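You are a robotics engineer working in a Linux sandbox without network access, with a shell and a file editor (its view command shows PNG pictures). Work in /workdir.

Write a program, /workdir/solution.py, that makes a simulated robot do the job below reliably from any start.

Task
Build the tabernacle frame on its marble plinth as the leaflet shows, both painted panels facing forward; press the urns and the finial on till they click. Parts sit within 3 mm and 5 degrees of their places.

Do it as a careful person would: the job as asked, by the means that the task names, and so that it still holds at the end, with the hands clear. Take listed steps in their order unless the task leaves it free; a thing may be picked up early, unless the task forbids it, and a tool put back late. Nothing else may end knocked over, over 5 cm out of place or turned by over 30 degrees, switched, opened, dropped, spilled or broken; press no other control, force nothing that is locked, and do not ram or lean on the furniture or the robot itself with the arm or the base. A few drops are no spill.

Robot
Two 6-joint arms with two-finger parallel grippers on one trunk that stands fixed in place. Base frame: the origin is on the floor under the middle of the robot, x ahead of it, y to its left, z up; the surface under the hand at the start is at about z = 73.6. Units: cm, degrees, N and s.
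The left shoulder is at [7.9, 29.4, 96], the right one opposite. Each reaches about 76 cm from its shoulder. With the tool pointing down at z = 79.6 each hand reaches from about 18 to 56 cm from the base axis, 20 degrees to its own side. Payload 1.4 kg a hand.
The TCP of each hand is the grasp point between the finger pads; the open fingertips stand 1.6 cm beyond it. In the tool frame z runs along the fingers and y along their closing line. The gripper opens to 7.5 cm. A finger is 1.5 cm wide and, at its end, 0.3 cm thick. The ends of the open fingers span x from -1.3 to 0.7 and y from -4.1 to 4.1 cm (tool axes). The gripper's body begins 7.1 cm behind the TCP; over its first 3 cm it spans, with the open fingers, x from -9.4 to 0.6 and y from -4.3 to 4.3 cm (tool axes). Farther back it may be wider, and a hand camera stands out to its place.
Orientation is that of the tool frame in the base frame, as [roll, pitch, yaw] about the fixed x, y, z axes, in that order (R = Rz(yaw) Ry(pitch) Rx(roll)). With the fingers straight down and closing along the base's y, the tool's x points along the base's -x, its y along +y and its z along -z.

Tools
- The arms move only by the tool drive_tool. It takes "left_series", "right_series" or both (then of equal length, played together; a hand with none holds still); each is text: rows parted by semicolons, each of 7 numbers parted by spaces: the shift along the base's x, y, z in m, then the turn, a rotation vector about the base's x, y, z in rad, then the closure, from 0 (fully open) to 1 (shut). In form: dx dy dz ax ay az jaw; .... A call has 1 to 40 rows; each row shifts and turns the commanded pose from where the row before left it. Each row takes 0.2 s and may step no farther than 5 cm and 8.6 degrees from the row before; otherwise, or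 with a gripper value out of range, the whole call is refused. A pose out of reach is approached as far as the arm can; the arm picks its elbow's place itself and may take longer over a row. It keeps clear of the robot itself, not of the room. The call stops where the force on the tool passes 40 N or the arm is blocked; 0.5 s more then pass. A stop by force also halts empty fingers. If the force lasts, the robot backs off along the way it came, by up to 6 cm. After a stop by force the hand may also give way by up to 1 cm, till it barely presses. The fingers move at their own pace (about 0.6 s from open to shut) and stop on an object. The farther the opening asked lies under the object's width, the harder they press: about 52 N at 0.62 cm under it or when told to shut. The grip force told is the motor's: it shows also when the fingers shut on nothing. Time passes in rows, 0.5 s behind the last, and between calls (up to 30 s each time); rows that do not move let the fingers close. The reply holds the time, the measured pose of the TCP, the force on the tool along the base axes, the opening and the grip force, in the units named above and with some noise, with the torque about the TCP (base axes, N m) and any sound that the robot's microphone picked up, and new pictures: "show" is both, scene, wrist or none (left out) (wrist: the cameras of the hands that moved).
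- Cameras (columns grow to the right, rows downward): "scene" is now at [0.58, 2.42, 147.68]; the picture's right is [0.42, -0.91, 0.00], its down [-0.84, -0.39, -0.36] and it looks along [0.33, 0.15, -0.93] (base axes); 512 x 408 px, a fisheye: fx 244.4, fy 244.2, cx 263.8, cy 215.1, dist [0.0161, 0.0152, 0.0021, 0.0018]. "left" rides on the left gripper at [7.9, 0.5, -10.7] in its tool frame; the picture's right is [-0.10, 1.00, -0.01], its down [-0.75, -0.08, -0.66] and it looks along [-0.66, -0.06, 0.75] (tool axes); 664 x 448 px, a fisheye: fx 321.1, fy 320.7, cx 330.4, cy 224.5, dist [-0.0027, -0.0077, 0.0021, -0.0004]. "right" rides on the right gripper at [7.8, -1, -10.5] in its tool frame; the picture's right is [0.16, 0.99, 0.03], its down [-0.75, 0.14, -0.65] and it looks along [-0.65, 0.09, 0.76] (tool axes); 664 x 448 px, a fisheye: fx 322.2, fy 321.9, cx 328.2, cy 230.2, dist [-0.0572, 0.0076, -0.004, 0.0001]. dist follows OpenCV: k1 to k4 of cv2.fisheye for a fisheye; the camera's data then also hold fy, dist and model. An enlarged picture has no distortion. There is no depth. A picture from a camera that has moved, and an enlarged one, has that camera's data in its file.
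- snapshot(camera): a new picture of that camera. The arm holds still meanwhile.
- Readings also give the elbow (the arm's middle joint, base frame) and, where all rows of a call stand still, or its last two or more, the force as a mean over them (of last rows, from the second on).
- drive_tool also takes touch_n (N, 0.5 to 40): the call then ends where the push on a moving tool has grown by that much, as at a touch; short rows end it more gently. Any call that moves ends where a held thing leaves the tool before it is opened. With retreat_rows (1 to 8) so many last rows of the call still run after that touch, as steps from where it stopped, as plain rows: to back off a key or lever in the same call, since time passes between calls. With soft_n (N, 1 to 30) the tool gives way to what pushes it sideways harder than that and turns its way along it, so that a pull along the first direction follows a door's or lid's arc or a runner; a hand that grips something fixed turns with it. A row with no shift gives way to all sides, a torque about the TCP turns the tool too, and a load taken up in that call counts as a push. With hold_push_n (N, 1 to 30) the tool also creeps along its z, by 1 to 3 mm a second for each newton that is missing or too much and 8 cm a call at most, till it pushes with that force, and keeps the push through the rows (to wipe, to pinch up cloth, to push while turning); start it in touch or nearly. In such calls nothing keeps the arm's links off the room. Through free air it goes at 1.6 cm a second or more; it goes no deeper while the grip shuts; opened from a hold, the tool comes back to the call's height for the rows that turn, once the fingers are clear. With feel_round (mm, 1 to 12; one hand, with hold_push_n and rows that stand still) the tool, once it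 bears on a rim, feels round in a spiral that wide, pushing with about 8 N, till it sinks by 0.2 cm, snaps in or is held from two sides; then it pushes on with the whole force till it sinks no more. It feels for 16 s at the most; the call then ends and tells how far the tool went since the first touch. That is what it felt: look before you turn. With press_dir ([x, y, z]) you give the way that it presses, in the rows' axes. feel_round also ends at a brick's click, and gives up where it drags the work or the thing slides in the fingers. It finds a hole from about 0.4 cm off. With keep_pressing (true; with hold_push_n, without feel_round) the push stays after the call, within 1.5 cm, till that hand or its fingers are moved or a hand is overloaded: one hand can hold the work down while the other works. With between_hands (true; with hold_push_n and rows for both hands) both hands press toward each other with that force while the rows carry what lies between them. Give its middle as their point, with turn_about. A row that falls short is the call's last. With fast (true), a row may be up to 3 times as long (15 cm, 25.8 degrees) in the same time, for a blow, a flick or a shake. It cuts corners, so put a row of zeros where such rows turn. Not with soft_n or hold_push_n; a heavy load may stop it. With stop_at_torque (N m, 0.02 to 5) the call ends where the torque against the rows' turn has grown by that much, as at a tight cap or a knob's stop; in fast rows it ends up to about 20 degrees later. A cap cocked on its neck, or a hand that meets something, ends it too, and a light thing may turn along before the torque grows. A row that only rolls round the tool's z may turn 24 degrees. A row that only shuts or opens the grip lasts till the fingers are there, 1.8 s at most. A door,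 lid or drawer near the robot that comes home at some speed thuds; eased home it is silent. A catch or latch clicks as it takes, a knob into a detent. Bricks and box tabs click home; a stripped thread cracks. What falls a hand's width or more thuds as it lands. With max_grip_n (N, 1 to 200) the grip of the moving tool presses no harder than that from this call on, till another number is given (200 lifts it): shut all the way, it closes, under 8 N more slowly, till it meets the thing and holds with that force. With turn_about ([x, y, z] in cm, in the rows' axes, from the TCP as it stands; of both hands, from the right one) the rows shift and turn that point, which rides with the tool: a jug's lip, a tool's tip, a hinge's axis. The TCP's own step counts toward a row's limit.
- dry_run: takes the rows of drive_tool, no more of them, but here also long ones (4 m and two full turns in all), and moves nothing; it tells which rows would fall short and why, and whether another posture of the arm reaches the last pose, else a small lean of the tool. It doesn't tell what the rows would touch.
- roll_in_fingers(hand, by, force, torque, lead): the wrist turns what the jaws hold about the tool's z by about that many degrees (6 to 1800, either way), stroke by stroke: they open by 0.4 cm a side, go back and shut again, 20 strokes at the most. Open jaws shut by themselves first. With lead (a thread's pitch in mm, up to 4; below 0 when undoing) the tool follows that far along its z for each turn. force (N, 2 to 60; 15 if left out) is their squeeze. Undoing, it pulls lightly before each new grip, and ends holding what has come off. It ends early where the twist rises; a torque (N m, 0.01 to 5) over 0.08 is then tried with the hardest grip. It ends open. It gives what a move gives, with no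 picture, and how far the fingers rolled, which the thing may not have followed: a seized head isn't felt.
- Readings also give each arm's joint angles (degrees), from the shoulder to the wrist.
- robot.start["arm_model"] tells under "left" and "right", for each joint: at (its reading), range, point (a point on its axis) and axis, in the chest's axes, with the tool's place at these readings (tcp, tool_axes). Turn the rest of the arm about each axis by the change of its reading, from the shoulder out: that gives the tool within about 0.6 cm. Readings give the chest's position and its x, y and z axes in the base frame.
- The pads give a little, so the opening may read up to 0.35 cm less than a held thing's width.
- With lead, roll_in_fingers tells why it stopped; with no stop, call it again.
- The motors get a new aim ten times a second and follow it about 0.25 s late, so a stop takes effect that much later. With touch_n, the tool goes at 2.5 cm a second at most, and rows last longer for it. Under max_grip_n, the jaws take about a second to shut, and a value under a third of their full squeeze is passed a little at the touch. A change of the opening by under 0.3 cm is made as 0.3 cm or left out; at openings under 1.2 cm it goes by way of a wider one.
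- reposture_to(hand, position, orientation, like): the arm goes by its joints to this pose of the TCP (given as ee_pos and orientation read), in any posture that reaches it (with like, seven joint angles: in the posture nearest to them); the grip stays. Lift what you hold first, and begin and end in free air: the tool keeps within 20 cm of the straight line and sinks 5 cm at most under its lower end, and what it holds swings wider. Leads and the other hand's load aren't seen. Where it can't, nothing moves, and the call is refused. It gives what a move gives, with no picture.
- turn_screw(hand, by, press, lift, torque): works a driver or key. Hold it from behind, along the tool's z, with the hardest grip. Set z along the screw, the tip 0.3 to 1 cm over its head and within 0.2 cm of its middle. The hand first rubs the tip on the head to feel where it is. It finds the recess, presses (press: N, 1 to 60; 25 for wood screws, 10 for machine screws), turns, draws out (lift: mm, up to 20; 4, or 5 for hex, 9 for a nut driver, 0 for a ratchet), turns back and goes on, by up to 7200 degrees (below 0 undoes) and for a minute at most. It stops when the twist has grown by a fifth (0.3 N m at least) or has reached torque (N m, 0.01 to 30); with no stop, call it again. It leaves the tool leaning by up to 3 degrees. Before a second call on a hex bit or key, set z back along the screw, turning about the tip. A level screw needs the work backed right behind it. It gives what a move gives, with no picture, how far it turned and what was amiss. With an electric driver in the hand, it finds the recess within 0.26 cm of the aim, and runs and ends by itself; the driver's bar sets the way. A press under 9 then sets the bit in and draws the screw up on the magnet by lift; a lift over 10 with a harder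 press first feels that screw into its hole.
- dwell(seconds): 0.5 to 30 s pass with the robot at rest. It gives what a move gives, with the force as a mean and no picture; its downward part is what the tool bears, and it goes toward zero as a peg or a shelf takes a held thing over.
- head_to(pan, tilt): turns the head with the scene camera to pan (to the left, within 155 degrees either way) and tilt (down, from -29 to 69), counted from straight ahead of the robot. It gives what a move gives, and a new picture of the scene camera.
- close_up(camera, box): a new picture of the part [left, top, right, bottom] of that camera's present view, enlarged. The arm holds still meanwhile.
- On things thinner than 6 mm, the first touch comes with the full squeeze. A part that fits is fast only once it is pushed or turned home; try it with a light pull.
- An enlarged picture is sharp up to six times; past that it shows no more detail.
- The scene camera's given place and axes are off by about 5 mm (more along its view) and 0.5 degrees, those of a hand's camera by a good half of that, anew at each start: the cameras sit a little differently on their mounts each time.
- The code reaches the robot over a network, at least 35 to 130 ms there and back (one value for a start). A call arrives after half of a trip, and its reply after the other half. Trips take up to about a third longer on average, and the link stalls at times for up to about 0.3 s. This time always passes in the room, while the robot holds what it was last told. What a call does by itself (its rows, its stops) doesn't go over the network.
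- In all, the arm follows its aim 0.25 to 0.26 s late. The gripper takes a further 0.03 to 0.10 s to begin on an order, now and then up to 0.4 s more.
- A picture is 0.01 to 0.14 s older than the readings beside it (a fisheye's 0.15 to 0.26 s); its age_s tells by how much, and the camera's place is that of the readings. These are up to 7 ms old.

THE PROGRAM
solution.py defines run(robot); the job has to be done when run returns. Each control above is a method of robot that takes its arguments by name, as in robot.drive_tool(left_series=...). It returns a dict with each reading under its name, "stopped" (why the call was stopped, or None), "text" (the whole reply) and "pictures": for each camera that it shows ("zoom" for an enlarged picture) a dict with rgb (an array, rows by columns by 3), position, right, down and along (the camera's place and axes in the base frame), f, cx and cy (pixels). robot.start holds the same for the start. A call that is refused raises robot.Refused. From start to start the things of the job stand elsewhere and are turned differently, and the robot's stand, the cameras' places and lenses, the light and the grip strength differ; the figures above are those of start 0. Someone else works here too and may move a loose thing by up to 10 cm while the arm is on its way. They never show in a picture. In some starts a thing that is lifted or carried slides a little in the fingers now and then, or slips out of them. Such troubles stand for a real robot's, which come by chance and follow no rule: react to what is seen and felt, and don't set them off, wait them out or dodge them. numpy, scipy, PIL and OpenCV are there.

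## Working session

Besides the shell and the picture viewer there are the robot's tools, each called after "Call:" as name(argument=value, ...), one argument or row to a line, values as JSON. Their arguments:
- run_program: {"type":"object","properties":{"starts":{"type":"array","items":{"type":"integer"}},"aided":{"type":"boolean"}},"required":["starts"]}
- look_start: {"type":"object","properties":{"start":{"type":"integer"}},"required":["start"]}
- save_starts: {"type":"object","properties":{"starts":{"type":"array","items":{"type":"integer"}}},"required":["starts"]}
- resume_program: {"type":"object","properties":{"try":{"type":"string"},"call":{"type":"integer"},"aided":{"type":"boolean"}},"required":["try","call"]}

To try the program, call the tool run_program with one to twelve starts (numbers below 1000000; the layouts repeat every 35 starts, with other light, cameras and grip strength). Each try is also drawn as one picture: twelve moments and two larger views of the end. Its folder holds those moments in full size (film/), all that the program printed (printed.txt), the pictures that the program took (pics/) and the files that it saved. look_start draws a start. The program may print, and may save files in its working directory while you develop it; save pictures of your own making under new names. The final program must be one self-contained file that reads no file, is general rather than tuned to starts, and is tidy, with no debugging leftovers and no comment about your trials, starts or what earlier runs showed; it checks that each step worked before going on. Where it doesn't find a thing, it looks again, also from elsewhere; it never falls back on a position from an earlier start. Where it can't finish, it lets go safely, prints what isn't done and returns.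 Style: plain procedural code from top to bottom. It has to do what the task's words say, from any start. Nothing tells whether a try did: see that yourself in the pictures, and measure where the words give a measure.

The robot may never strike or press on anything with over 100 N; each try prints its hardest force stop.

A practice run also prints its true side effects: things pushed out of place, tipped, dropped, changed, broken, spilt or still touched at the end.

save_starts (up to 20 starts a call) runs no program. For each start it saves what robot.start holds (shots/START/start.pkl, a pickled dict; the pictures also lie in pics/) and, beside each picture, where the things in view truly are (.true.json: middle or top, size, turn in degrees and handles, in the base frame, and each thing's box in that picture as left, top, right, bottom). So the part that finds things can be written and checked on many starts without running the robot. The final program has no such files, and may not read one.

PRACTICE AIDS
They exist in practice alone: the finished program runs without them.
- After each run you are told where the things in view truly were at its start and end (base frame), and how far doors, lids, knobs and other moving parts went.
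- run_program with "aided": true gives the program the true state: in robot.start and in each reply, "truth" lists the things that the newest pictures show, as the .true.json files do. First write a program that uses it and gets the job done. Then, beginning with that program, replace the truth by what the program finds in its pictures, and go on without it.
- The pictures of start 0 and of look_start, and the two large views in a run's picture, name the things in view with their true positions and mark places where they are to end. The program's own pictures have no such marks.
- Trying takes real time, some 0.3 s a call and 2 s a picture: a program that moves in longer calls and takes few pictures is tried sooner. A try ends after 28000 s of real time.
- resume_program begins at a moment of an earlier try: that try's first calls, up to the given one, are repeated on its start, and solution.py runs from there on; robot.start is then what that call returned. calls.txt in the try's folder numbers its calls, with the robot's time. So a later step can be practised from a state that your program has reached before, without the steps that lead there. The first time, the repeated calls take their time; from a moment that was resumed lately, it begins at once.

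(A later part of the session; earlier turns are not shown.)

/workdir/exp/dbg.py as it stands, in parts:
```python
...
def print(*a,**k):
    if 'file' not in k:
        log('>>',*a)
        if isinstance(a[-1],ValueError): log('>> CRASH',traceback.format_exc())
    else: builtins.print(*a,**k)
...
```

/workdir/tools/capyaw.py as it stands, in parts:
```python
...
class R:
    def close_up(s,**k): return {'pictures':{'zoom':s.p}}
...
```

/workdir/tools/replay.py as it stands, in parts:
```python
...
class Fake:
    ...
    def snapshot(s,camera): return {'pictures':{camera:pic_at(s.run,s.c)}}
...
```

View /workdir/v/a.png

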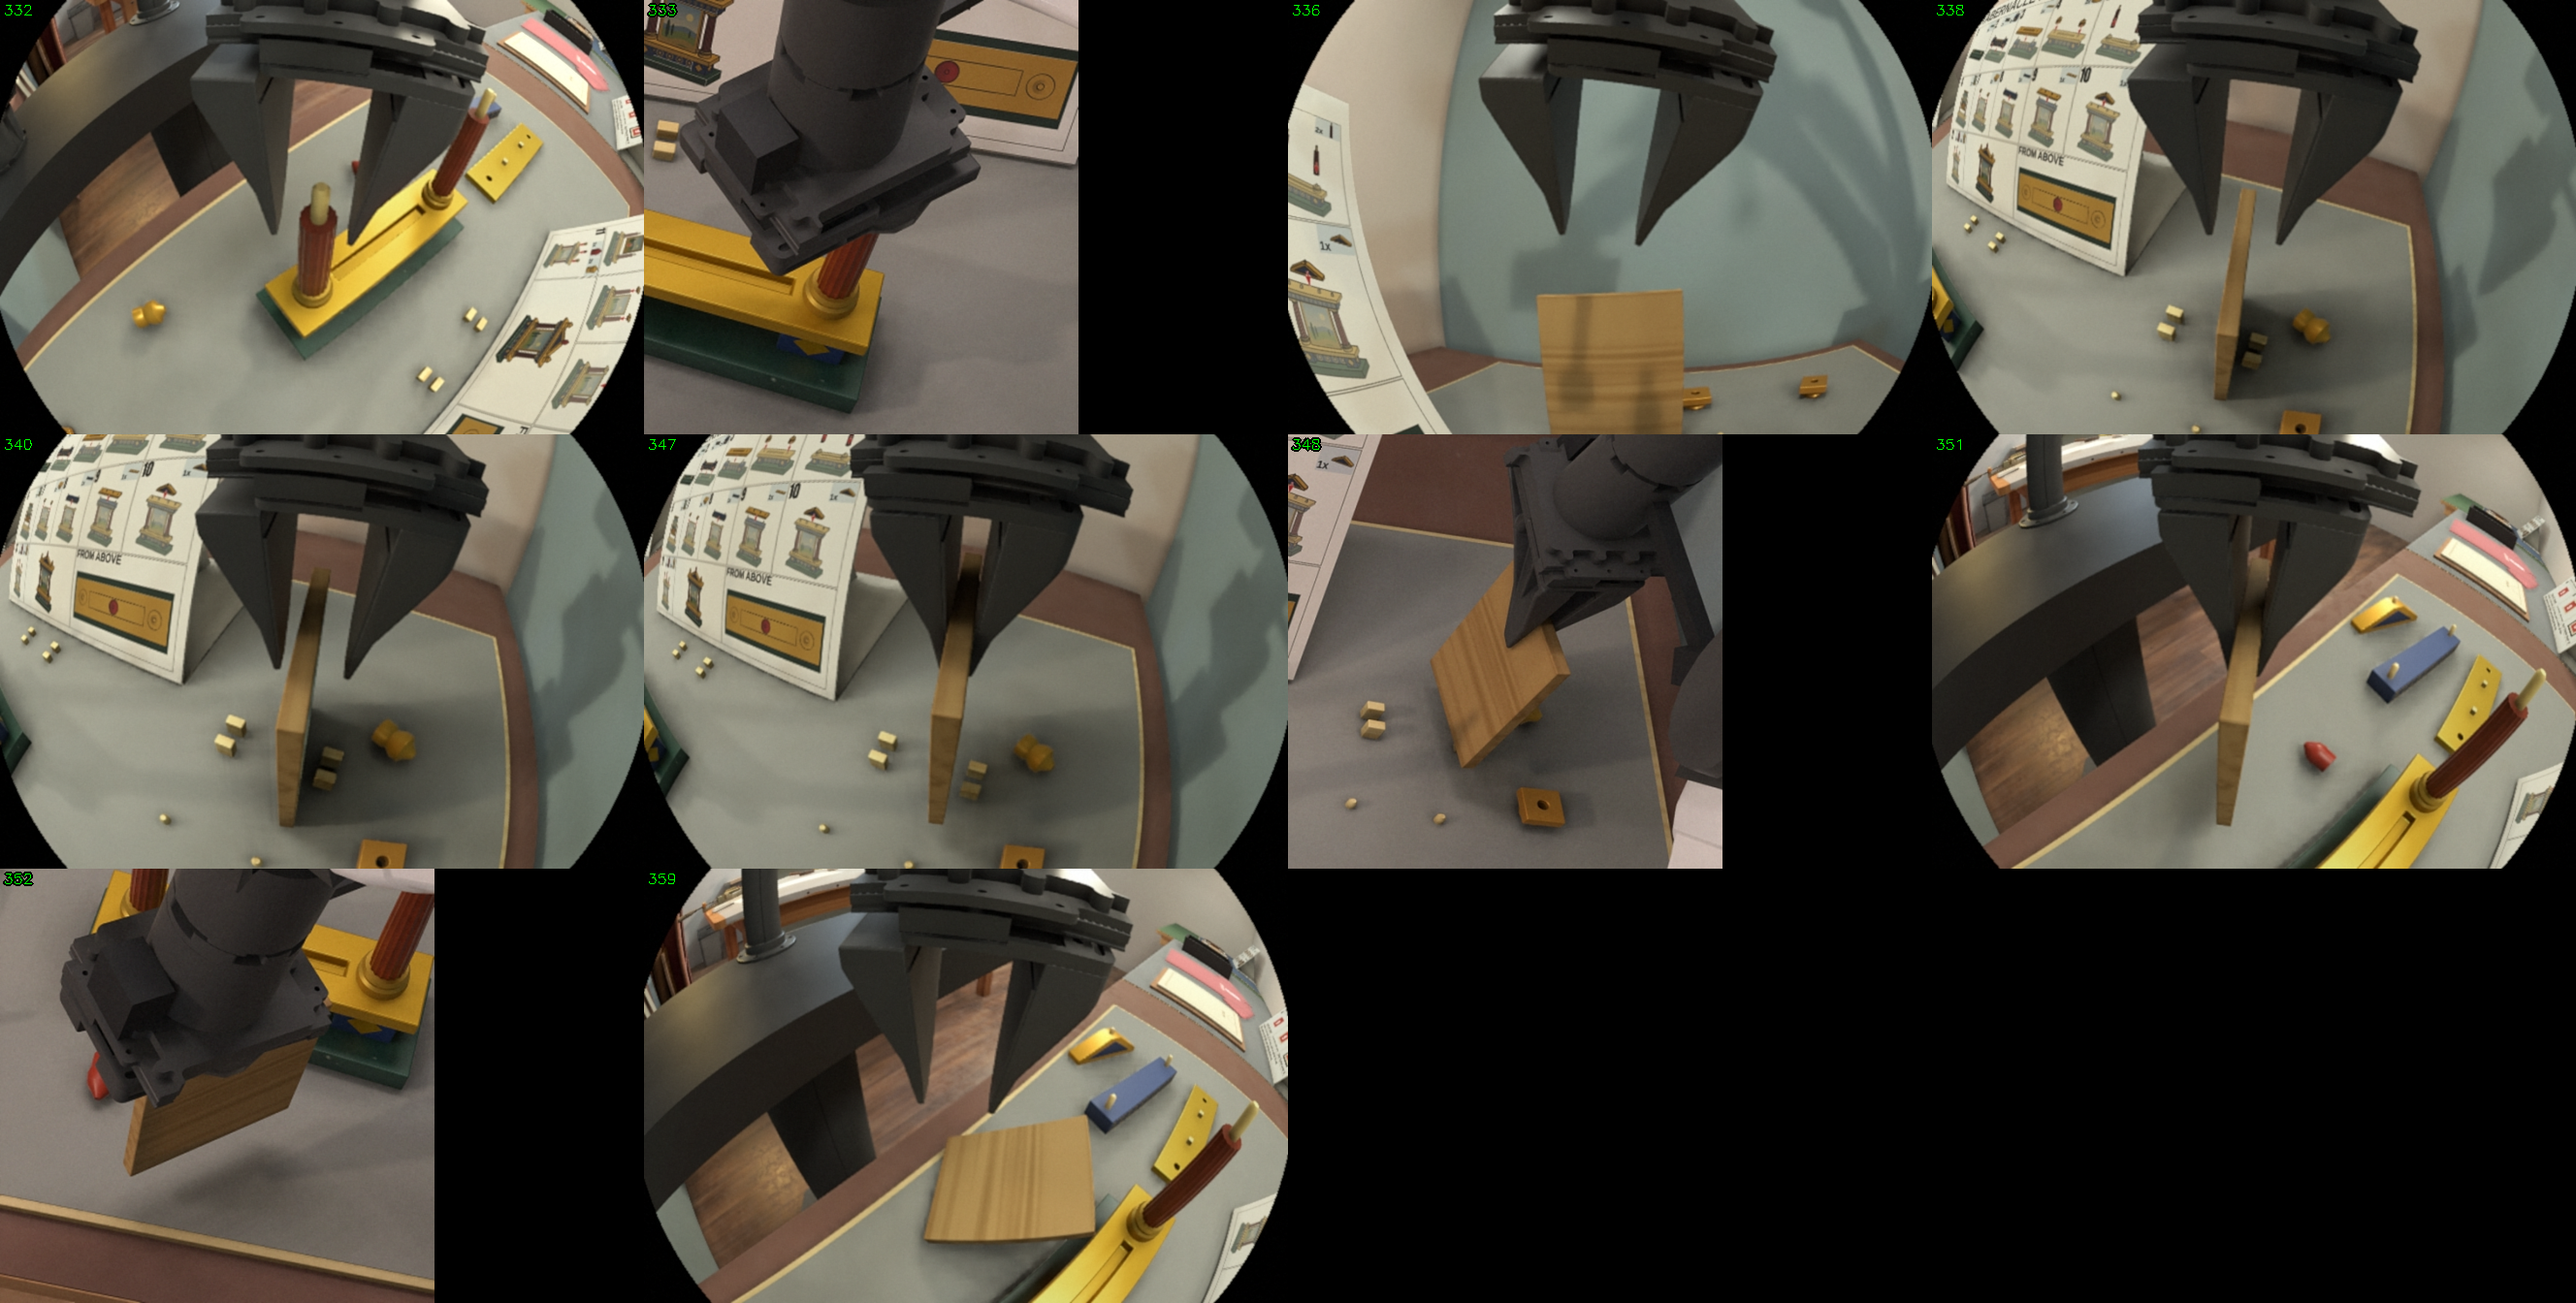

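```bash
cd /workdir && cat src/80_plan.py
```

```text
# ---------------------------------------------------------------- choosing grips

# The leaflet's steps after the plinth: kind, place along the plinth, height of its foot,
# and how far it slides down onto its seat.
STEPS = [[('apron', 0, 1.4, 0.6)], [('pedestal', end * SPAN, 2, 1.2) for end in ENDS], [('sill', 0, 5, 2)],
         [('base', end * SPAN, 6.2, 0.8) for end in ENDS], [('column', end * SPAN, 7.8, 0.9) for end in ENDS],
         [('landscape', 0, 5.4, 0.8)], [('capital', end * SPAN, 17, 2.5) for end in ENDS], [('frieze', 0, 18.6, 0.9)],
         [('cornice', 0, 20.8, 1.9)], [('pediment', 0, 21.8, 0.8)],
         [('finial', 0, 25.4, 0.9)], [('urn', end * URN_SPAN, 21.8, 0.9) for end in ENDS]]

# A capital is let go this far up its peg, as the landscape leaves the fingers no room lower down.
SLIDE = {'capital': 1.1}

ONE_WAY, TWO_WAYS, FOUR_WAYS, ALL_ROUND = ([yaw * Z for yaw in range(0, 360, step)] for step in (360, 180, 90, 30))
ENDWAYS = [90 * X, -90 * X]

# Where the fingers can pinch each kind: x, z, the height of the face below, the width,
# the turns of the closing line from y, and how much less that pinch is liked.
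PINCHES = {
    'apron': [(x, 2.5, 0, 0.8, TWO_WAYS, abs(x) / 3) for x in (0, -3.8, 3.8)],
    'landscape': [(x, z, 0, 1, TWO_WAYS, abs(x) / 3) for x in (0, -3.8, 3.8) for z in (11.7, 8)]
    + [(end * 4.3, 12.1, 0, 1, TWO_WAYS, 4) for end in ENDS],
    'sill': [(x, 0.6, 0, 5.2, TWO_WAYS if x else ONE_WAY, x / 2) for x in (0, 4, 8)],
    'cornice': [(x, 0.55, 0, 5.6, TWO_WAYS if x else ONE_WAY, x / 2) for x in (0, 4, 8)]
    + [(TENON_SPAN, 1.45, 1, 0.8, FOUR_WAYS, 10)],
    'frieze': [(x, 1.2, 0, 3.8, TWO_WAYS if x else ONE_WAY, x / 2) for x in (0, 3.5, 7)]
    + [(URN_SPAN, 3.1, 2.2, 0.8, ALL_ROUND, 20)],
    'pediment': [(0, 1.9, 0, 2.4, ONE_WAY, 0), (3, 1.3, 0, 2.4, TWO_WAYS, 1), (5.4, 0.6, 0, 2.4, TWO_WAYS, 20),
                 (0, 4.05, 3.6, 0.8, ALL_ROUND[:6], 12), (0, 2.25, -9, 4.5, ENDWAYS, 12)],
    'column': [(0, z, 0, 2.12 - 0.03 * z, ONE_WAY, abs(z - 6) / 4) for z in (8, 6, 3.5)],
    'pedestal': [(0, 1.9, 0, 3.8, ONE_WAY, 0)]
    + [(0, z, 3, 0.8, [yaw * Z for yaw in range(0, 90, 15)], cost) for z, cost in ((3.9, 5), (4.35, 12), (4.72, 14))],
    'capital': [(0, 1.2, 0, 3, ONE_WAY, 0)],
    'base': [(0, 0.7, 0.12, 3.04, ONE_WAY, 0), (0, 2.05, 1.6, 0.8, ONE_WAY, 20)],
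    'urn': [(0, 2.2, 0, 2.38, ONE_WAY, 0), (0, 1.75, -9, 3.5, ENDWAYS, 8)],
    'finial': [(0, 1.4, 0, 2, ONE_WAY, 0), (0, 1.48, -9, 2.97, ENDWAYS, 8)],
}
PANELS, PRESSED = ('apron', 'landscape'), ('urn', 'finial')

# Some parts can be taken askew in steps of these turns; they right themselves between the pads.
SLANTS = {'apron': [4.5 * X, 2 * Z], 'landscape': [3 * X, 2 * Z], 'capital': [7 * Z],
          'pedestal': [7 * Z, 11 * X], 'base': [5.5 * X], 'pediment': [7 * Z], 'urn': [7 * X], 'finial': [7 * X]}
RACK_PLAY = {'apron': 8, 'landscape': 4}

# A base may be let go with this tilt, from which it drops upright.
RIGHTING = {'base': [20 * Y]}

# A fingertip would catch in the sill's slot.
SLOT = bulk(((-5.1, 5.1), (-0.45, 0.45), (0, 1.7)))

BACK_OFF, LIFT = 4.5, 3.5
HARDEST_PUSH = 30


def opening_for(width):
    return np.clip(1.15 * width + 1.1, 2.8, FULL_OPENING)


def by_short_peg(kind, width):
    """Whether a grip needs the fingertips down on the face round a peg, and a gentle first touch."""
    return kind in ('base', 'cornice', 'pediment') and width < 1


def grips(kind, form, scale, eye):
    """Tool poses in a part's frame, with their widths and costs; a column seen end on would not show its lean."""
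    found, part = [], {'shape': form, 'pose': np.eye(4)}
    for x, z, ledge, width, spins, cost in PINCHES[kind]:
        shallow = z - ledge < 1
        slopes = np.union1d(range(-180, 180, 10 if FOLDS[kind] else 5), [-58, -55, -45, 45, 55, 58])
        slopes = [-35, 0, 35] if ledge < 0 else slopes[np.abs(slopes) <= (60 if ledge > 0.5 else 180)]
        for spin, slope, short in itertools.product(spins, slopes, [1.25] if shallow else [0, 0.7, 1.25]):
            tool = shift([x * scale, 0, z * scale]) @ turn(spin) @ turn(slope * Y) @ DOWN @ shift(-short * Z)
            finger = placed_balls(tool, FINGER)
            too_low = max(ledge * scale + 0.15 - (finger[:, 2] - finger[:, 3]).min(), 0)
            too_low *= abs(slope) <= 50 or by_short_peg(kind, width)
            if too_low < 0.45 and gaps(placed_balls(tool, PALM), [part], 1).min() > 0.3:
                end_on = 12 * np.exp(-(angle(tool[:3, :3] @ eye, Z) / 17) ** 2) * (kind == 'column')
                insecure = (short + too_low - 0.6 * shallow) ** 2
                found.append((shift(too_low * Z) @ tool, width * scale, cost + end_on + insecure))
    return [np.array(column) for column in zip(*found)]


def symmetries(kind):
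    return hinge(0 * Z, 2, np.arange(0, 360, 360 / (FOLDS[kind] or 24)))


def approaches(tools):
    """The poses that a tool passes just before and after it grips or lets go."""
    return np.stack([tools, shift(LIFT / 2 * Z) @ tools, shift(LIFT * Z) @ tools,
                     tools @ shift(-BACK_OFF / 2 * Z), tools @ shift(-BACK_OFF * Z)], -3)


def tool_costs(arm, tools, opening, things, floor):
    """How awkward these tool poses are for an arm to grip or let go in; infinite where it cannot."""
    costs = np.full(len(tools), np.inf)
    hand = hand_balls(arm, opening)
    above_floor = (tools[:, 2, :3] @ hand[:, :3].T + tools[:, 2, 3:] - 1.2 * hand[:, 3]).min(1) > floor
    usable = np.flatnonzero(above_floor & (tools[:, 2, 2] < 0.2) & (np.abs(tools[:, 2, 1]) < 0.6))
    usable = usable[joints_for(arm, tools[usable])[1] > 2]
    joints, room = joints_for(arm, approaches(tools[usable]))
    room = np.minimum(room, 2 * wrist_reach(arm, joints) - 13).min(1)
    usable, joints, room = usable[room > 2], joints[room > 2], room[room > 2]
    if len(usable):
        balls = arm_balls(arm, joints.reshape(-1, 6), opening)
        apart, margins = arm_gaps(balls, things, 1.8), np.clip(0.25 * balls[:, 3:, 3], 0.1, 0.6)
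        least, spare = (gap.reshape(len(usable), -1).min(1) for gap in (apart - margins / 2, apart - margins))
        sight, bend = tools[usable, :3, :3] @ -arm['mount'][:3, 3], joints[..., 2].min(1) - arm['crook']
        tight = np.where(least > 0, 2.5 * np.maximum(1.2 - spare, 0) ** 2 + 40 * np.maximum(-spare, 0), np.inf)
        strained = 16 * np.exp(-room / 4) + (np.maximum(30 - bend, 0) / 8) ** 2 + (joints[:, 0, 4] / 50 - 1.8) ** 2
        tilted = angle(sight, -Z) / 90 + (angle(tools[usable, :3, 2], -Z) / 55) ** 2 + 6 * np.abs(tools[usable, 2, 1])
        costs[usable] = tight + strained + tilted + 15 * np.maximum(unit(sight)[:, 2], 0)
    return costs


def bites(part, tools):
    """For grips on a panel, how far off its middle the pads would meet it, and the cost of holding it askew."""
    x, y, z, _ = np.moveaxis(placed_balls(tools, FINGER * [1, 0, 1, 0]), -1, 0)
    (wide, _, high), leans = part['shape']['size'], np.arange(-16, 17, 2)
    met, depths = (np.abs(x) < wide / 2 + 0.2) & (z < high + 0.2), y + np.multiply.outer(np.radians(leans), z)
    depths = np.where(met, depths, depths[..., :1])
    spreads, upright = np.ptp(depths, axis=2), depths[len(leans) // 2]
    wedged = spreads[np.abs(leans) <= RACK_PLAY[part['kind']]].min(0) - spreads.min(0)
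    cost = (60 * spreads.min(0) + 100 * wedged) * (1 + np.abs(tools[:, 0, 3]) ** 2 / 6)
    return (upright.min(1) + upright.max(1)) / 2, cost


def straddles(form, tools, widths):
    """Whether the open fingers pass a shape on both sides."""
    apart = []
    for side in ENDS:
        balls = placed_balls(tools, FINGER * [1, side, 1, 1])
        balls[..., :3] += side * opening_for(widths)[:, None, None] / 2 * tools[:, None, :3, 1]
        apart.append(gaps(balls, [{'shape': form, 'pose': np.eye(4)}], 0.1).min(1))
    return np.minimum(*apart) > 0.05


def grip_table(world, part, at, choices, slants=(), offsets=(0,)):
    """For each arm and each of the grips, its cost on a part in this pose, and the tool pose that has it."""
    upright, widths, _ = choices
    spins, variants = hinge(0 * Z, 2, heading(upright[:, :3, 1] + 1e-6 * Y) - 90), []
    steps = [range(-6 // len(slants), 6 // len(slants) + 1) for _ in slants]
    for offset, *counts in itertools.product(offsets, *steps):
        askew = spins @ turn(counts @ np.reshape(slants, (-1, 3))) @ inverse(spins) @ upright
        askew[:, :3, 3] = upright[:, :3, 3]
        off_middle, cost = bites(part, askew) if slants and part['kind'] in PANELS else (0 * widths, 0 * widths)
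        askew[:, :3, 3] += offset * askew[:, :3, 1] - np.outer(off_middle, Y)
        cost += sum(2 * abs(k) + k * k for k in counts) + 10 * abs(offset)
        if any(counts):
            cost[~straddles(part['shape'], askew, widths)] = np.inf
        variants += [(at @ turned_round @ askew, cost) for turned_round in symmetries(part['kind'])]
    tools, extra = map(np.array, zip(*variants))
    mat = world['mat']
    floor = min(mat['pose'][2, 3], moved(at, part['shape']['corners'])[:, 2].min())
    things = obstacles(world, part, world['table'], mat if floor > mat['pose'][2, 3] - 0.1 else None)
    things += [dict(sill, shape=SLOT) for sill in frame_parts(world) if sill['kind'] == 'sill']
    costs = np.array([extra, extra])
    for (side, arm), width in itertools.product(enumerate(world['arms']), set(widths.round(1))):
        some = widths.round(1) == width
        batches = np.array_split(tools[:, some].reshape(-1, 4, 4), len(tools) * some.sum() // 4000 + 1)
        found = [tool_costs(arm, batch, opening_for(width), things, floor) for batch in batches]
        costs[side][:, some] += np.concatenate(found).reshape(len(tools), -1)
    return costs.min(1), tools[costs.argmin(1), np.arange(len(widths))]


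def free_places(world, part, count, rests, shunned=()):
    """Poses in which a part can lie on the mat with room around it; those between the arms come first."""
    form, mat = part['shape'], world['mat']
    spots = moved(mat['pose'], world['scale'] * np.mgrid[-46:47:2, -22:8:2, 0:1].reshape(3, -1).T)
    half = np.where(form['size'] == form['size'].max(), form['size'] / 2 - 1, 0)
    others, reach = without(blockers(world), part, mat), cdist(spots, [arm['foot'] for arm in world['arms']]).max(1)
    for rest in rests:
        folds = FOLDS[part['kind']] if abs(turn(rest)[2, 2]) > 0.99 else 1
        for yaw in np.arange(0, 360 / folds, 30) if folds else [0]:
            axes = (turn(yaw * Z) @ turn(rest))[:3, :3]
            balls = table((spots[:, None] + np.linspace(-half, half, 7) @ axes.T * [1, 1, 0]).reshape(-1, 3) + Z, 2)
            room = np.minimum(gaps(balls, others, 6), -beyond_mat(world, balls[:, :3]).max(1))
            room = np.minimum(room, gaps(balls, shunned, 20) - 10).reshape(len(spots), -1).min(1)
            worth = np.where(room > 2, room - 0.4 * reach, -np.inf)
            for _ in range(count):
                if np.isfinite(worth.max()):
                    spot = spots[worth.argmax()]
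                    worth[length(spots - spot) < 13] = -np.inf
                    yield settled(world, form, axes, spot)


def pick_table(world, part):
    """The grip table of a part where it lies. Only in a tight spot is it taken off centre, or a panel askew."""
    kind, slants = part['kind'], SLANTS.get(part['kind'], [])
    easy = grip_table(world, part, part['pose'], world['grips'][kind], [] if kind in PANELS else slants[:1])
    if easy[0].min() < 6:
        return easy
    offsets = [0] if kind in ('apron', 'pedestal') else [-0.4, 0, 0.4]
    return grip_table(world, part, part['pose'], world['grips'][kind], slants, offsets)


def grudges(world, tools):
    """Added costs for tool poses like those that went wrong."""
    costs = np.zeros(tools.shape[:-2])
    for failed in world['failures']:
        apart = (tools - failed)[..., :3, :] / [0.5, 0.5, 0.5, 3]
        costs += 8 * np.exp(-(apart ** 2).sum((-2, -1)))
    return costs


def plan_move(world, part, goals):
    """The cheapest way to bring a part to one of the goals, by way of the mat if need be: its first carry."""
    choices = world['grips'][part['kind']]
    places = [part['pose'], *goals]
    tables = [pick_table(world, part)] + [grip_table(world, part, at, choices) for at in goals]
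    if not goals or np.isinf(tables[0][0]).all() or all(np.isinf(costs).all() for costs, _ in tables[1:]):
        return None
    any_way = RESTS[part['kind']] + RIGHTING.get(part['kind'], [])
    for count, rests, enough in ((0, [], 18), (2, [0 * X], 30), (5, any_way, np.inf)):
        for at in free_places(world, part, count, rests):
            places.append(at)
            tables.append(grip_table(world, part, at, choices))
        costs = np.array([costs + grudges(world, tools) + choices[2] / 2 + 3 for costs, tools in tables])
        carries = np.array([(row + costs).min((1, 2)) for row in costs])
        total, after, _ = dijkstra(np.where(np.isfinite(carries), carries, 0), indices=range(1, len(goals) + 1),
                                   return_predecessors=True, min_only=True)
        if total[0] < enough:
            both = costs[0] + costs[after[0]]
            side, grip = np.unravel_index(both.argmin(), both.shape)
            return {'part': part, 'cost': total[0], 'arm': world['arms'][side], 'width': choices[1][grip],
                    'tool': tables[0][1][side, grip], 'grip': choices[0][grip], 'final': after[0] <= len(goals),
                    'place': tables[after[0]][1][side, grip] @ inverse(choices[0][grip])}
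    return None


def loose_parts(world, kind=None):
    return [part for part in world['parts'] if 'seat' not in part and kind in (None, part['kind'])]


def plan_aside(world, part, shunned):
    """A carry that takes a part well away from some things."""
    move = plan_move(world, part, list(free_places(world, part, 4, RESTS[part['kind']][:1], shunned)))
    return move and dict(move, final=False)


def plan_clearing(world, part, goals, depth=2):
    """A carry that takes away a neighbour that keeps the hands from a part or from its goal."""
    choices, ends = world['grips'][part['kind']], [dict(part, pose=at) for at in (part['pose'], *goals)]
    near = [other for other in without(loose_parts(world), part)
            if gaps(table(middle_of(other), other['shape']['radius']), ends, 13) < 12]
    for group in itertools.chain(*(itertools.combinations(near, count) for count in (1, 2, 3))):
        cleared = dict(world, parts=without(world['parts'], *group))
        tables = [pick_table(cleared, part)] + [grip_table(cleared, part, at, choices) for at in goals]
        if all(np.isfinite(costs).any() for costs, _ in tables):
            for other in group:
                move = plan_aside(world, other, ends + [the_plinth(world)]) or plan_aside(world, other, ends)
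                move = move or (depth > 1 and plan_clearing(world, other, [], depth - 1))
                if move:
                    return move
    return None


def plan_rescue(world):
    """A carry that takes a part from where the rising frame would keep the hands from it."""
    plinth, seats = the_plinth(world), open_seats(world)
    for part in loose_parts(world):
        if not part.get('free'):
            earlier = seats[:max(k for k, seat in enumerate(seats) if seat[0] == part['kind'])]
            frame = [{'shape': world['shapes'][seat[0]], 'pose': seat_pose(world, seat)} for seat in earlier]
            now, then = (pick_table(dict(world, parts=frame_parts(world) + more), part)[0].min()
                         for more in ([], frame))
            part['free'] = not then > now + 1
            move = then > now + 6 and plan_aside(world, part, [plinth])
            if move:
                return move
    return None


def plan_step(world, seat):
    """The next carry toward filling a seat."""
    parts, goal = loose_parts(world, seat[0]), shift(SLIDE.get(seat[0], 0) * Z) @ seat_pose(world, seat)
    for plan in (plan_move, plan_clearing):
        moves = list(filter(None, (plan(world, part, [goal]) for part in parts)))
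        if moves:
            return min(moves, key=lambda move: move['cost'])
    raise Setback('no hand can bring the %s to its seat' % seat[0])


def plan_pinch(world, part):
    """The arm, the tool pose and the width of the easiest grip on a seated part."""
    _, widths, dislikes = choices = world['grips'][part['kind']]
    costs, tools = grip_table(world, part, part['pose'], choices)
    costs += dislikes + grudges(world, tools)
    if np.isinf(costs.min()):
        raise Setback('no hand can set the %s straight' % part['kind'])
    side, grip = np.unravel_index(costs.argmin(), costs.shape)
    return world['arms'][side], tools[side, grip], widths[grip]


def plan_press(world, part):
    """The arm and the tool pose in which the joints bend least under a push on a seated part."""
    tools, widths, _ = world['grips'][part['kind']]
    lowest = (placed_balls(tools, FINGER) @ [0, 0, 1, -1]).min(1)
    tools = tools[(widths == widths[0]) & (lowest > 0.65) & (lowest < 1.4)]
    tools = np.vstack(part['pose'] @ symmetries(part['kind'])[:, None] @ tools)
    options = []
    for arm in world['arms']:
        joints = joints_for(arm, tools)[0]
        lead = HARDEST_PUSH * overdrive(arm, joints, part['pose'][:3, 3])
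        beyond = np.maximum(joints + lead - arm['limits'][:, 1] + 2, 0).max(1)
        costs = tool_costs(arm, tools, opening_for(widths[0]), obstacles(world, part), 0)
        costs += np.abs(lead[:, 3:]).max(1) / 2 + beyond + grudges(world, tools)
        options.append((-costs.min(), arm, tools[costs.argmin()], widths[0]))
    if np.isinf(best(options)[0]):
        raise Setback('no hand can press the %s' % part['kind'])
    return best(options)[1:]
```

```bash
cd /workdir && cat > exp/measure.py <<'EOF'
import numpy as np


def show(reply):
    truth = reply["truth"]
    truth = truth["things"] if isinstance(truth, dict) else truth
    for t in truth:
        if "landscape" in t["name"]:
            print({k: v for k, v in t.items() if k != "box"})
    print({k: v for k, v in reply.items() if k.startswith("right_")})


def run(robot):
    show(robot.start)
    show(robot.snapshot(camera="right"))
    robot.close_up(camera="scene", box=[220, 160, 330, 270])
    robot.dwell(seconds=2)
    show(robot.snapshot(camera="right"))
EOF
cp exp/measure.py solution.py; cat src/65_move.py; cat exp/dbg.py exp/e3.py
```

```text
# ---------------------------------------------------------------- moving

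PARKED = np.array([16.0, -35, 75, 50, 90, 0])
CM_PER_DEGREE = np.array([0.8, 0.8, 0.7, 0.4, 0.3, 0.2])


class Setback(Exception):
    """A step did not work; the message says why."""


def other_arm(world, arm):
    return without(world['arms'], arm)[0]


def present_balls(arm):
    return arm_balls(arm, arm['joints'], arm['width'])


def robot_balls(world):
    return np.vstack([present_balls(arm) for arm in world['arms']])


def obstacles(world, *ignored):
    return without(blockers(world) + world['room'] + world['ghosts'], *ignored)


def arm_gaps(balls, things, most):
    """The distance of each ball beyond the shoulder from the things; the camera's also from its own arm."""
    found = gaps(balls[:, 3:], things, most)
    to_camera = length(balls[:, :15, :3] - balls[:, -1:, :3]) - balls[:, :15, 3] - balls[:, -1:, 3]
    found[:, -1] = np.minimum(found[:, -1], to_camera.min(1))
    return found


def clearance(world, arm, joints, most):
    held = arm['held']
    balls = arm_balls(arm, joints, max(arm['width'], arm['opening']))
    if held:
        points = np.vstack([held['shape']['edges'][::5, :3], held['shape']['skin'][::13, :3]])
        load = placed_balls(true_links(arm, joints)[-1] @ held['in_hand'], table(points, 0.1))
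        balls = np.concatenate([balls[:, :-1], load, balls[:, -1:]], 1)
    return np.minimum(arm_gaps(balls, obstacles(world, held), most).min(1),
                      ball_gaps(balls, present_balls(other_arm(world, arm)), most + 2).min(1) - 2)


def waypoints(world, arm, ends):
    """Joint angles that a path might pass: back and up from its ends, then at random ever wider around it."""
    tools, chance, count = true_links(arm, ends)[-1], world['chance'], 500
    retreats = np.vstack([shift(up * Z) @ tools @ shift(-back * Z) for back in (0, 3, 7, 13) for up in (0, 3, 7, 13)])
    scattered = ends[0] + np.clip(chance.uniform(-0.3, 1.3, (count, 1)), 0, 1) * (ends[1] - ends[0])
    scattered += chance.normal(size=(count, 6)) * np.linspace(2, 25, count)[:, None] / np.sqrt(CM_PER_DEGREE)
    joints = np.clip(np.vstack([joints_for(arm, retreats[2:])[0], scattered]),
                     np.maximum(arm['limits'][:, 0] + 3, [-90, -90, arm['crook'] + 25, -90, 20, -180]),
                     np.minimum(arm['limits'][:, 1] - 3, [120, 120, 170, 81, 160, 180]))
    return joints[wrist_reach(arm, joints) > 7]


def joint_distances(first, second):
    return cdist(np.atleast_2d(first) * CM_PER_DEGREE, np.atleast_2d(second) * CM_PER_DEGREE)


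def joint_line(a, b):
    return np.linspace(a, b, int(joint_distances(a, b)[0, 0] / 1.2) + 3)


def shortest_path(world, arm, nodes, free):
    """A short way from the first node to the second that is free throughout and keeps the hand low."""
    heights = link_poses(arm, nodes)[-1][:, 2, 3] - world['mat']['pose'][2, 3]
    costs, checked = (joint_distances(nodes, nodes) + 5) * (1 + np.add.outer(heights, heights) / 100), set()
    for _ in range(len(nodes)):
        total, before = dijkstra(costs, indices=0, return_predecessors=True)
        if np.isinf(total[1]):
            break
        route = [1]
        while route[0]:
            route.insert(0, before[route[0]])
        for a, b in (pair for pair in zip(route, route[1:]) if pair not in checked):
            if not free(joint_line(nodes[a], nodes[b])).all():
                costs[a, b] = costs[b, a] = 0
                break
            checked.add((a, b))
        else:
            return list(nodes[route])
    return None


def winding_path(ends, nodes, free):
    """Any free way between the ends, found by growing a tree of routes from each toward the nodes."""
    trees = [[[end]] for end in ends]

    def grow(tree, node):
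        route = tree[joint_distances([route[-1] for route in tree], node).argmin()]
        line = joint_line(route[-1], node)
        count = np.append(free(line), False).argmin()
        tree.append(route + [node if count == len(line) else line[count * 2 // 3]])
        return count == len(line)

    for node, side in itertools.product(nodes, (0, 1)):
        grow(trees[side], node)
        if grow(trees[1 - side], trees[side][-1][-1]):
            route, kept = trees[0][-1] + trees[1][-1][-2::-1], [0]
            while kept[-1] < len(route) - 1:
                kept.append(max(k for k in range(kept[-1] + 1, len(route))
                                if k == kept[-1] + 1 or free(joint_line(route[kept[-1]], route[k])).all()))
            return [route[k] for k in kept]
    return None


def plan_path(world, arm, goal, wanted):
    """Joint angles that lead to the goal, with the wanted margin to everything or as much of it as can be had."""
    ends = np.array([arm['joints'], goal])
    at_ends = clearance(world, arm, ends, wanted + 1) - 0.15
    for margin in (wanted, 1.8, 1, 0.4):

        def free(joints):
            needed = (at_ends + margin / 15 * joint_distances(joints, ends)).min(1)
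            return clearance(world, arm, joints, margin + 0.1) >= np.minimum(needed, margin)

        nodes = waypoints(world, arm, ends)
        nodes = nodes[free(nodes)]
        path = shortest_path(world, arm, np.vstack([ends, nodes[:120]]), free) or winding_path(ends, nodes, free)
        if path:
            return path
    raise Setback('no clear way for the %s arm' % arm['name'])


def wrist_reach(arm, joints):
    links = link_poses(arm, joints)
    return dot(links[4][..., :3, 3] - arm['foot'], links[0][..., :3, 0])


def between(start, end, shares):
    offset, twist = (end - start)[:3, 3], turn_between(start, end)
    return [shift(share * offset) @ turn(share * twist, start[:3, 3]) @ start for share in shares]


def short_steps(start, end):
    """The way between two readings, in steps that one row may take."""
    count = int(max(length((end - start)[:3, 3]) / 4.9, length(turn_between(start, end)) / 8.5)) + 1
    poses = between(start, end, np.linspace(0, 1, count + 1))
    return list(zip(poses, poses[1:]))


def series(steps, opening):
    rows = [[*(b - a)[:3, 3] / 100, *np.radians(turn_between(a, b)), 1 - opening / FULL_OPENING] for a, b in steps]
    return '; '.join(' '.join('%.6f' % value for value in row) for row in rows)


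def drive(world, arm, readings, touching=False, **options):
    """Command the arm so that, unhindered, it would give these readings.

    The arm's aim is the reading that its command stands for; after a move in free air that is the actual one.
    """
    robot = world['robot']
    steps = [step for a, b in zip([arm['aim'], *readings], readings) for step in short_steps(a, b)]
    for some in (steps[first:first + 40] for first in range(0, len(steps), 40)):
        try:
            reply = robot.drive_tool(**{arm['name'] + '_series': series(some, arm['opening'])}, **options)
        except robot.Refused as why:
            raise Setback('a move of the %s arm was refused: %s' % (arm['name'], why))
        for each in world['arms']:
            read_arm(each, reply)
        sound = re.search('heard:.*(snap|click|pop)', reply['text'])
        if sound and arm['pressed']:
            arm['pressed']['clicked'] = sound[1] != 'pop'
        world['unsure'] |= bool(re.search('heard:.*thud', reply['text']))
        end, cut_short = some[-1][1], reply['stopped'] or 'out of reach' in reply['text']
        astray = not touching and length((end - arm['read'])[:3, 3]) > (2 if cut_short else 4.5)
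        arm['aim'] = end if (touching or astray) and not cut_short else arm['read']
        if reply['stopped'] or astray:
            raise Setback('the %s arm was %s' % (arm['name'], reply['stopped'] or 'held up'))


def eased(readings_at, stride, paces=np.ones(9)):
    """Readings along a way given as a function of 0 to 1, with a gentle start and end; paces below 1 slow it."""
    marks = np.linspace(0, 1, len(paces))
    rough = readings_at(marks)
    rows = np.cumsum([0] + [max(length((b - a)[:3, 3]) / stride, length(turn_between(a, b)) / 7, 1e-6) / pace
                            for a, b, pace in zip(rough, rough[1:], np.minimum(paces[1:], paces[:-1]))])
    time = np.linspace(0, 1, int(1.5 * rows[-1]) + 3)[1:]
    return list(readings_at(np.interp(time * time * (3 - 2 * time), rows / rows[-1], marks)))


def follow(world, arm, path):
    """Move by the joints; as they lag unevenly, go slowly where things are near."""
    readings = []
    for a, b in zip(path, path[1:]):
        paces = np.maximum(clearance(world, arm, joint_line(a, b), 6) / 6, 0.33) if 'room' in world else np.ones(9)
        readings += eased(lambda shares: link_poses(arm, a + shares[:, None] * (b - a))[-1],
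                          3 if arm['held'] else 4.4, paces)
    drive(world, arm, readings + readings[-1:])


def travel(world, arm, goal, margin=3):
    arm['trim'] = np.eye(4)
    if np.abs(goal - arm['joints']).max() > 1.5:
        follow(world, arm, plan_path(world, arm, goal, margin))


def travel_to(world, arm, tool):
    arm['trim'] = np.eye(4)
    travel(world, arm, joints_for(arm, tool)[0])


def park(world, arm):
    if np.abs(PARKED - arm['joints']).max() > 6:
        travel(world, arm, PARKED)


def readings_for(arm, tools):
    joints, room = joints_for(arm, np.array([tool_pose(arm), *tools]))
    if room[1:].min() < min(room[0], 0) - 2:
        raise Setback('the %s arm cannot reach that far' % arm['name'])
    return link_poses(arm, joints[1:] + arm['joints'] - joints[0])[-1]


def glide(world, arm, tool, stride=1.5, touching=False):
    """Move the tool on a straight line."""
    start, end = arm['aim'], readings_for(arm, [tool])[0]
    drive(world, arm, eased(lambda shares: between(start, end, shares), stride) + [end, end], touching)


def home_in(world, arm, tool, within):
    """Go to a nearby pose, and make up for what the joints' friction leaves."""
    misses = [(tool - tool_pose(arm))[:3, 3]]
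    while length(misses[-1]) > within and len(misses) < (5 if length(misses[-1]) > 0.5 else 4):
        glide(world, arm, tool)
        misses.append((tool - tool_pose(arm))[:3, 3])
        before, after = length(misses[-2]), misses[-1] @ unit(misses[-2])
        if len(misses) > 2 and min(before, after) > max(0.8, 0.6 * before):
            arm['aim'] = shift(sum(misses[1:])) @ arm['aim']
            glide(world, arm, tool_pose(arm))
            raise Setback('the %s hand is held up' % arm['name'])


def swoop(world, arm, tool, aside):
    """Rise to one side, then come straight down to a pose; from there the tool goes on downward without swerving."""
    across, roll = unit(np.cross(Z, tool[:3, 3] - arm['foot'])), -2 * arm['side'] * np.sign(arm['joints'][5] - 45)
    top = shift(2 * Z + aside + np.copysign(0.6, across @ aside + 1e-6) * across) @ tool @ turn(roll * Z)
    rising = [shift(aside + height * Z) @ tool for height in (0.3, 1)]
    sinking = [shift(height * Z + np.clip(height - 0.45, 0, 0.8) * aside) @ tool
               for height in (2, 1.7, 1.3, 0.9, 0.55, 0.3, 0.1, 0, 0)]
    drive(world, arm, readings_for(arm, rising + [top, top] + sinking))


def wiggle(world, arm, tool):
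    """Shake the tool about a pose in a narrowing spiral."""
    offsets = np.linspace(0.5, 0, 13)[:, None] * np.resize(compass(4), (13, 3))
    drive(world, arm, readings_for(arm, [shift(offset) @ tool for offset in [*offsets, 0 * Z]]), touching=True)


def set_opening(world, arm, opening, **options):
    arm['opening'] = float(np.clip(opening, 0, FULL_OPENING))
    drive(world, arm, [arm['aim']] * 3, **options)
# ---- development hooks (not part of the final program)
import pickle,time,traceback
np.set_printoptions(precision=2,suppress=True,linewidth=200)
LOG=open('log.txt','w');T0=time.time();DBG={'calls':0,'truth':None,'t':0,'world':None}
def log(*a): print('%4d %4.0fs'%(DBG['calls'],time.time()-T0),*a,file=LOG,flush=True)
class Spy:
    def __init__(s,r): s.r=r;s.start=r.start;s.Refused=r.Refused
    def __getattr__(s,n):
        f=getattr(s.r,n)
        def g(**k):
            o=f(**k);DBG['calls']+=1
            if o.get('truth'):
                DBG['truth']=o['truth']
                with open('truth.pkl','ab') as T: pickle.dump((DBG['calls'],n,o['truth']),T)
            if n=='head_to': DBG['truth0']=o.get('truth');DBG['head']=o
            if n=='drive_tool':
                ex=[l for l in o['text'].split('\n') if l and not l.startswith(('t:','left_','right_','chest','head','left joints allow','right joints allow','truth','stops so far'))]
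                DBG['text']=[l[:150] for l in o['text'].split('\n') if 'joints allow' in l] if DBG.get('verbose') else ''
                if ex or o['stopped']: log('   !',o['stopped'],[e[:200] for e in ex])
            return o
        return g
def dump(world,name):
    w={k:v for k,v in world.items() if k not in('robot','grips','shapes','fixtures','racks','easel','room','table')};w['overview']={k:v for k,v in w['overview'].items() if k not in('rgb','tones')}
    ps=w['parts']+[w['mat']];sh=[p.pop('shape') for p in ps]
    pickle.dump((w,DBG.get('truth0') if name[0]=='w' else DBG['truth'],DBG['calls']),open(name+'.pkl','wb'))
    for p,s in zip(ps,sh): p['shape']=s
_locate_hand=locate_hand
def locate_hand(world,arm,picture,ignored=()):
    DBG['world']=world
    if 'grips' in world: dump(world,'k%04d'%DBG['calls'])
    arm['trim']=np.eye(4);q=solve_joints(arm,camera_pose(picture)@inverse(arm['mount']))[0];E=true_links(arm,q)[-1]@true_mount(arm)
    v=_locate_hand(world,arm,picture,ignored)
    log('  look',arm['name'],q.round(),'m%.2f'%v['matched'],'d%.2f a%.2f'%(length(eye_of(v)-E[:3,3]),length(turn_between(E,v['camera']['pose']))))
    return v
_mosaic=mosaic
def mosaic(tiles,*k):
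    if 'tiles' not in DBG: DBG['tiles']=1;pickle.dump((DBG['head'],tiles),open('survey.pkl','wb'))
    return _mosaic(tiles,*k)
def restore(robot,path):
    w,DBG['truth0'],DBG['calls']=pickle.load(open('/workdir/runs/'+path+'.pkl','rb'))
    w['robot']=Spy(robot);w.setdefault('ghosts',[]);w.setdefault('unsure',False);w.setdefault('failures',[]);furnish(w);w['grips']={k:grips(k,w['shapes'][k],w['scale'],np.array([7.9,0,-10.6])) for k in PINCHES};DBG['world']=w;DBG['tiles']=1
    for a in w['arms']: read_arm(a,robot.start);a['aim']=a['read'];a.setdefault('pressed',None)
    return w
def shot(view,things,name):
    if isinstance(view,list): return [shot(v,things,name+'_s'*k) for k,v in enumerate(view)]
    im=np.ascontiguousarray(np.clip(view['rgb']-30,0,255).astype(np.uint8)[...,::-1])
    for t in things:
        p,_,w,_=seen_contour(view,t,blockers(DBG['world']))
        for u,k in zip(project(view,p),w): cv2.circle(im,tuple(np.round(u*8).astype(int)),4,(0,255,0) if k>.5 else (255,0,255),-1,cv2.LINE_AA,3)
    cv2.imwrite('o%04d_%s.jpg'%(DBG['calls'],name),im[::-1,::-1] if view['dist'] is not None else im)
_see_held=see_held
def see_held(world,arm,view,*a):
    p=arm['held'];h=p['in_hand'];m=-1
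    try: m=_see_held(world,arm,view,*a)
    finally: d=p['in_hand']@inverse(h);log('  held',p['kind'],'m%.2f'%m,d[:3,3],turn_between(np.eye(4),d),'w',arm['width'])
    return m
def truth_of(kind):
    return [(t['centre'],t['yaw'],t['tilt'],t['foot_top_z']) for t in DBG['truth'] or [] if kind in t['name']]
_pick_up=pick_up
def pick_up(w,mv):
    log('==',mv['part']['kind'],'%.0f'%mv['cost'],mv['arm']['name'],mv['final'],'w%.1f tilt %.0f %.0f'%(mv['width'],angle(mv['tool'][:3,2],-Z),angle((mv['place']@mv['grip'])[:3,2],-Z)));return _pick_up(w,mv)
_advance=advance
def advance(w,seat):
    dump(w,'w%04d'%DBG['calls']);log('dump',seat[0]);return _advance(w,seat)
import builtins
def print(*a,**k):
    if 'file' not in k:
        log('>>',*a)
        if isinstance(a[-1],ValueError): log('>> CRASH',traceback.format_exc())
    else: builtins.print(*a,**k)
_find_parts=find_parts
def find_parts(w,view):
    n=len(w['parts']);m=missing_kinds(w);_find_parts(w,view)
    log('  find',m if len(m)<6 else len(m),[(p['kind'],round(float(p['score']),2),round(angle(p['pose'][:3,2],Z))) for p in w['parts'][n:]][-6:],'missing',missing_kinds(w));shot(view,w['parts'],'find')
_finish_off=finish_off
def finish_off(w,p):
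    dump(w,'w%04d'%DBG['calls']);log('dump press',p['kind']);return _finish_off(w,p)
_drive=drive
def drive(w,arm,readings,touching=False,**o):
    a0=arm['aim']
    try: return _drive(w,arm,readings,touching,**o)
    finally: log('      d',arm['name'][0],'T' if touching else 'F',len(readings),(readings[-1]-a0)[:3,3],'miss',(arm['read']-readings[-1])[:3,3],'%.1f'%length(turn_between(readings[-1],arm['read'])),arm['force'].round(),arm['joints'].round(),DBG.get('text',''))
_read_arm=read_arm
def read_arm(arm,reply):
    arm['force']=np.array(reply.get(arm['name']+'_mean force',reply[arm['name']+'_wrist_force']));_read_arm(arm,reply)
RESUME=None
_run=run
def run(robot):
    if RESUME:
        w=restore(robot,RESUME);build(w);withdraw(w)
    else: _run(Spy(robot));w=DBG['world']
    log('open',open_seats(w))
    dump(w,'w%04d'%DBG['calls'])
STOP=None
_work_left=work_left
def carry_on(w,_c=carry_on):
    if STOP and open_seats(w)[0][0]==STOP: raise Stop()
    _c(w)
class Stop(Exception): pass
def build(w,_b=build):
    try: _b(w)
    except Stop: pass
_get_bearings=get_bearings
def get_bearings(w,*a): DBG['world']=w;return _get_bearings(w,*a)
```

Call:
resume_program(
  try="075_start222",
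  call=357,
  aided=true,
)

```text
start 222: the program ran to its end; ended at 715 s after 4 calls; force stops 0; side effects: tb picture is still touched; picture: runs/076_start222/film.png
truly, at the start (base frame, cm): marble plinth middle [43.3, -8.3, 76.1], turned -103.0 degrees; blue pedestal middle [50.8, -22.2, 76.9], turned -120.0 degrees; column base middle [47.5, -29.1, 75.7], turned 31.0 degrees; red column middle [45.5, -35.8, 80.0], turned -24.0 degrees; column capital middle [33.7, -45.8, 75.3], turned 149.0 degrees; blue pedestal middle [21.7, -34.0, 76.4], turned -91.0 degrees; column base middle [55.4, -37.7, 75.7], turned -161.0 degrees; red column middle [44.8, -39.5, 80.0], turned 51.0 degrees; column capital middle [45.1, -48.5, 75.3], turned -2.0 degrees; blue apron panel middle [54.7, -10.3, 76.2], turned 83.0 degrees; gilt sill middle [30.6, -0.9, 75.1], turned -97.0 degrees; landscape panel middle [51.6, -42.1, 80.7], turned 4.0 degrees; blue frieze middle [41.5, 19.0, 76.5], turned 68.0 degrees; gilt cornice middle [50.8, 18.2, 75.4], turned 78.0 degrees; gilt pediment middle [35.2, 24.3, 76.7], turned -121.0 degrees; gilt urn middle [31.5, -25.6, 75.6], turned 169.0 degrees
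truly, at the end (base frame, cm): marble plinth middle [43.3, -8.3, 76.1], turned -103.0 degrees; blue pedestal middle [44.9, -1.5, 78.8], turned -13.0 degrees; column base middle [45.0, -1.5, 81.5], turned -146.0 degrees; red column middle [45.0, -1.5, 87.3], turned -73.0 degrees; column capital middle [33.7, -45.8, 75.3], turned 149.0 degrees; blue pedestal middle [41.7, -15.0, 78.8], turned -13.0 degrees; column base middle [41.7, -15.1, 81.5], turned -90.0 degrees; red column middle [41.7, -15.1, 87.2], turned 87.0 degrees; column capital middle [45.1, -48.5, 75.3], turned -2.0 degrees; blue apron panel middle [43.3, -8.3, 77.5], turned -104.0 degrees; gilt sill middle [43.3, -8.3, 79.8], turned -103.0 degrees; landscape panel middle [32.3, -5.6, 80.7], turned 120.0 degrees; blue frieze middle [41.5, 19.0, 76.5], turned 68.0 degrees; gilt cornice middle [50.8, 18.2, 75.4], turned 78.0 degrees; gilt pediment middle [35.2, 24.3, 76.7], turned -121.0 degrees; gilt urn middle [31.5, -25.6, 75.6], turned 169.0 degrees
{'name': 'landscape panel', 'centre': [32.3, -5.6, 80.7], 'size': [9.8, 0.9, 12.2], 'yaw': 120.0, 'tilt': 5, 'foot_top_z': [74.6, 86.8]}
{'right_ee_pos': [31.97, -5.63, 85.45], 'right_orientation': [179.5, 10.3, -57.8], 'right_wrist_force': [-0.7, -2.2, 0.8], 'right_mean force': [-0.44, -0.79, -0.3], 'right_ft_torque': [0.02, 0.0, 0.01], 'right_grip_width': 2.84, 'right_grip_force': 0.0, 'right_joint angles': [45.2, 23.9, 0.0, 103.6, 50.6, 79.9, -76.8], 'right_elbow': [14.87, -21.02, 120.1]}
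{'name': 'landscape panel', 'centre': [32.3, -5.6, 80.7], 'size': [9.8, 0.9, 12.2], 'yaw': 120.0, 'tilt': 5, 'foot_top_z': [74.6, 86.8]}
{}
{'name': 'landscape panel', 'centre': [32.3, -5.6, 80.7], 'size': [9.8, 0.9, 12.2], 'yaw': 120.0, 'tilt': 5, 'foot_top_z': [74.6, 86.8]}
{}
```

```bash
cd /workdir && cp final_072.py solution.py && ls runs/076*/pics
```

```text
398_right.json
398_right.png
399_zoom.json
399_zoom.png
401_right.json
401_right.png
```

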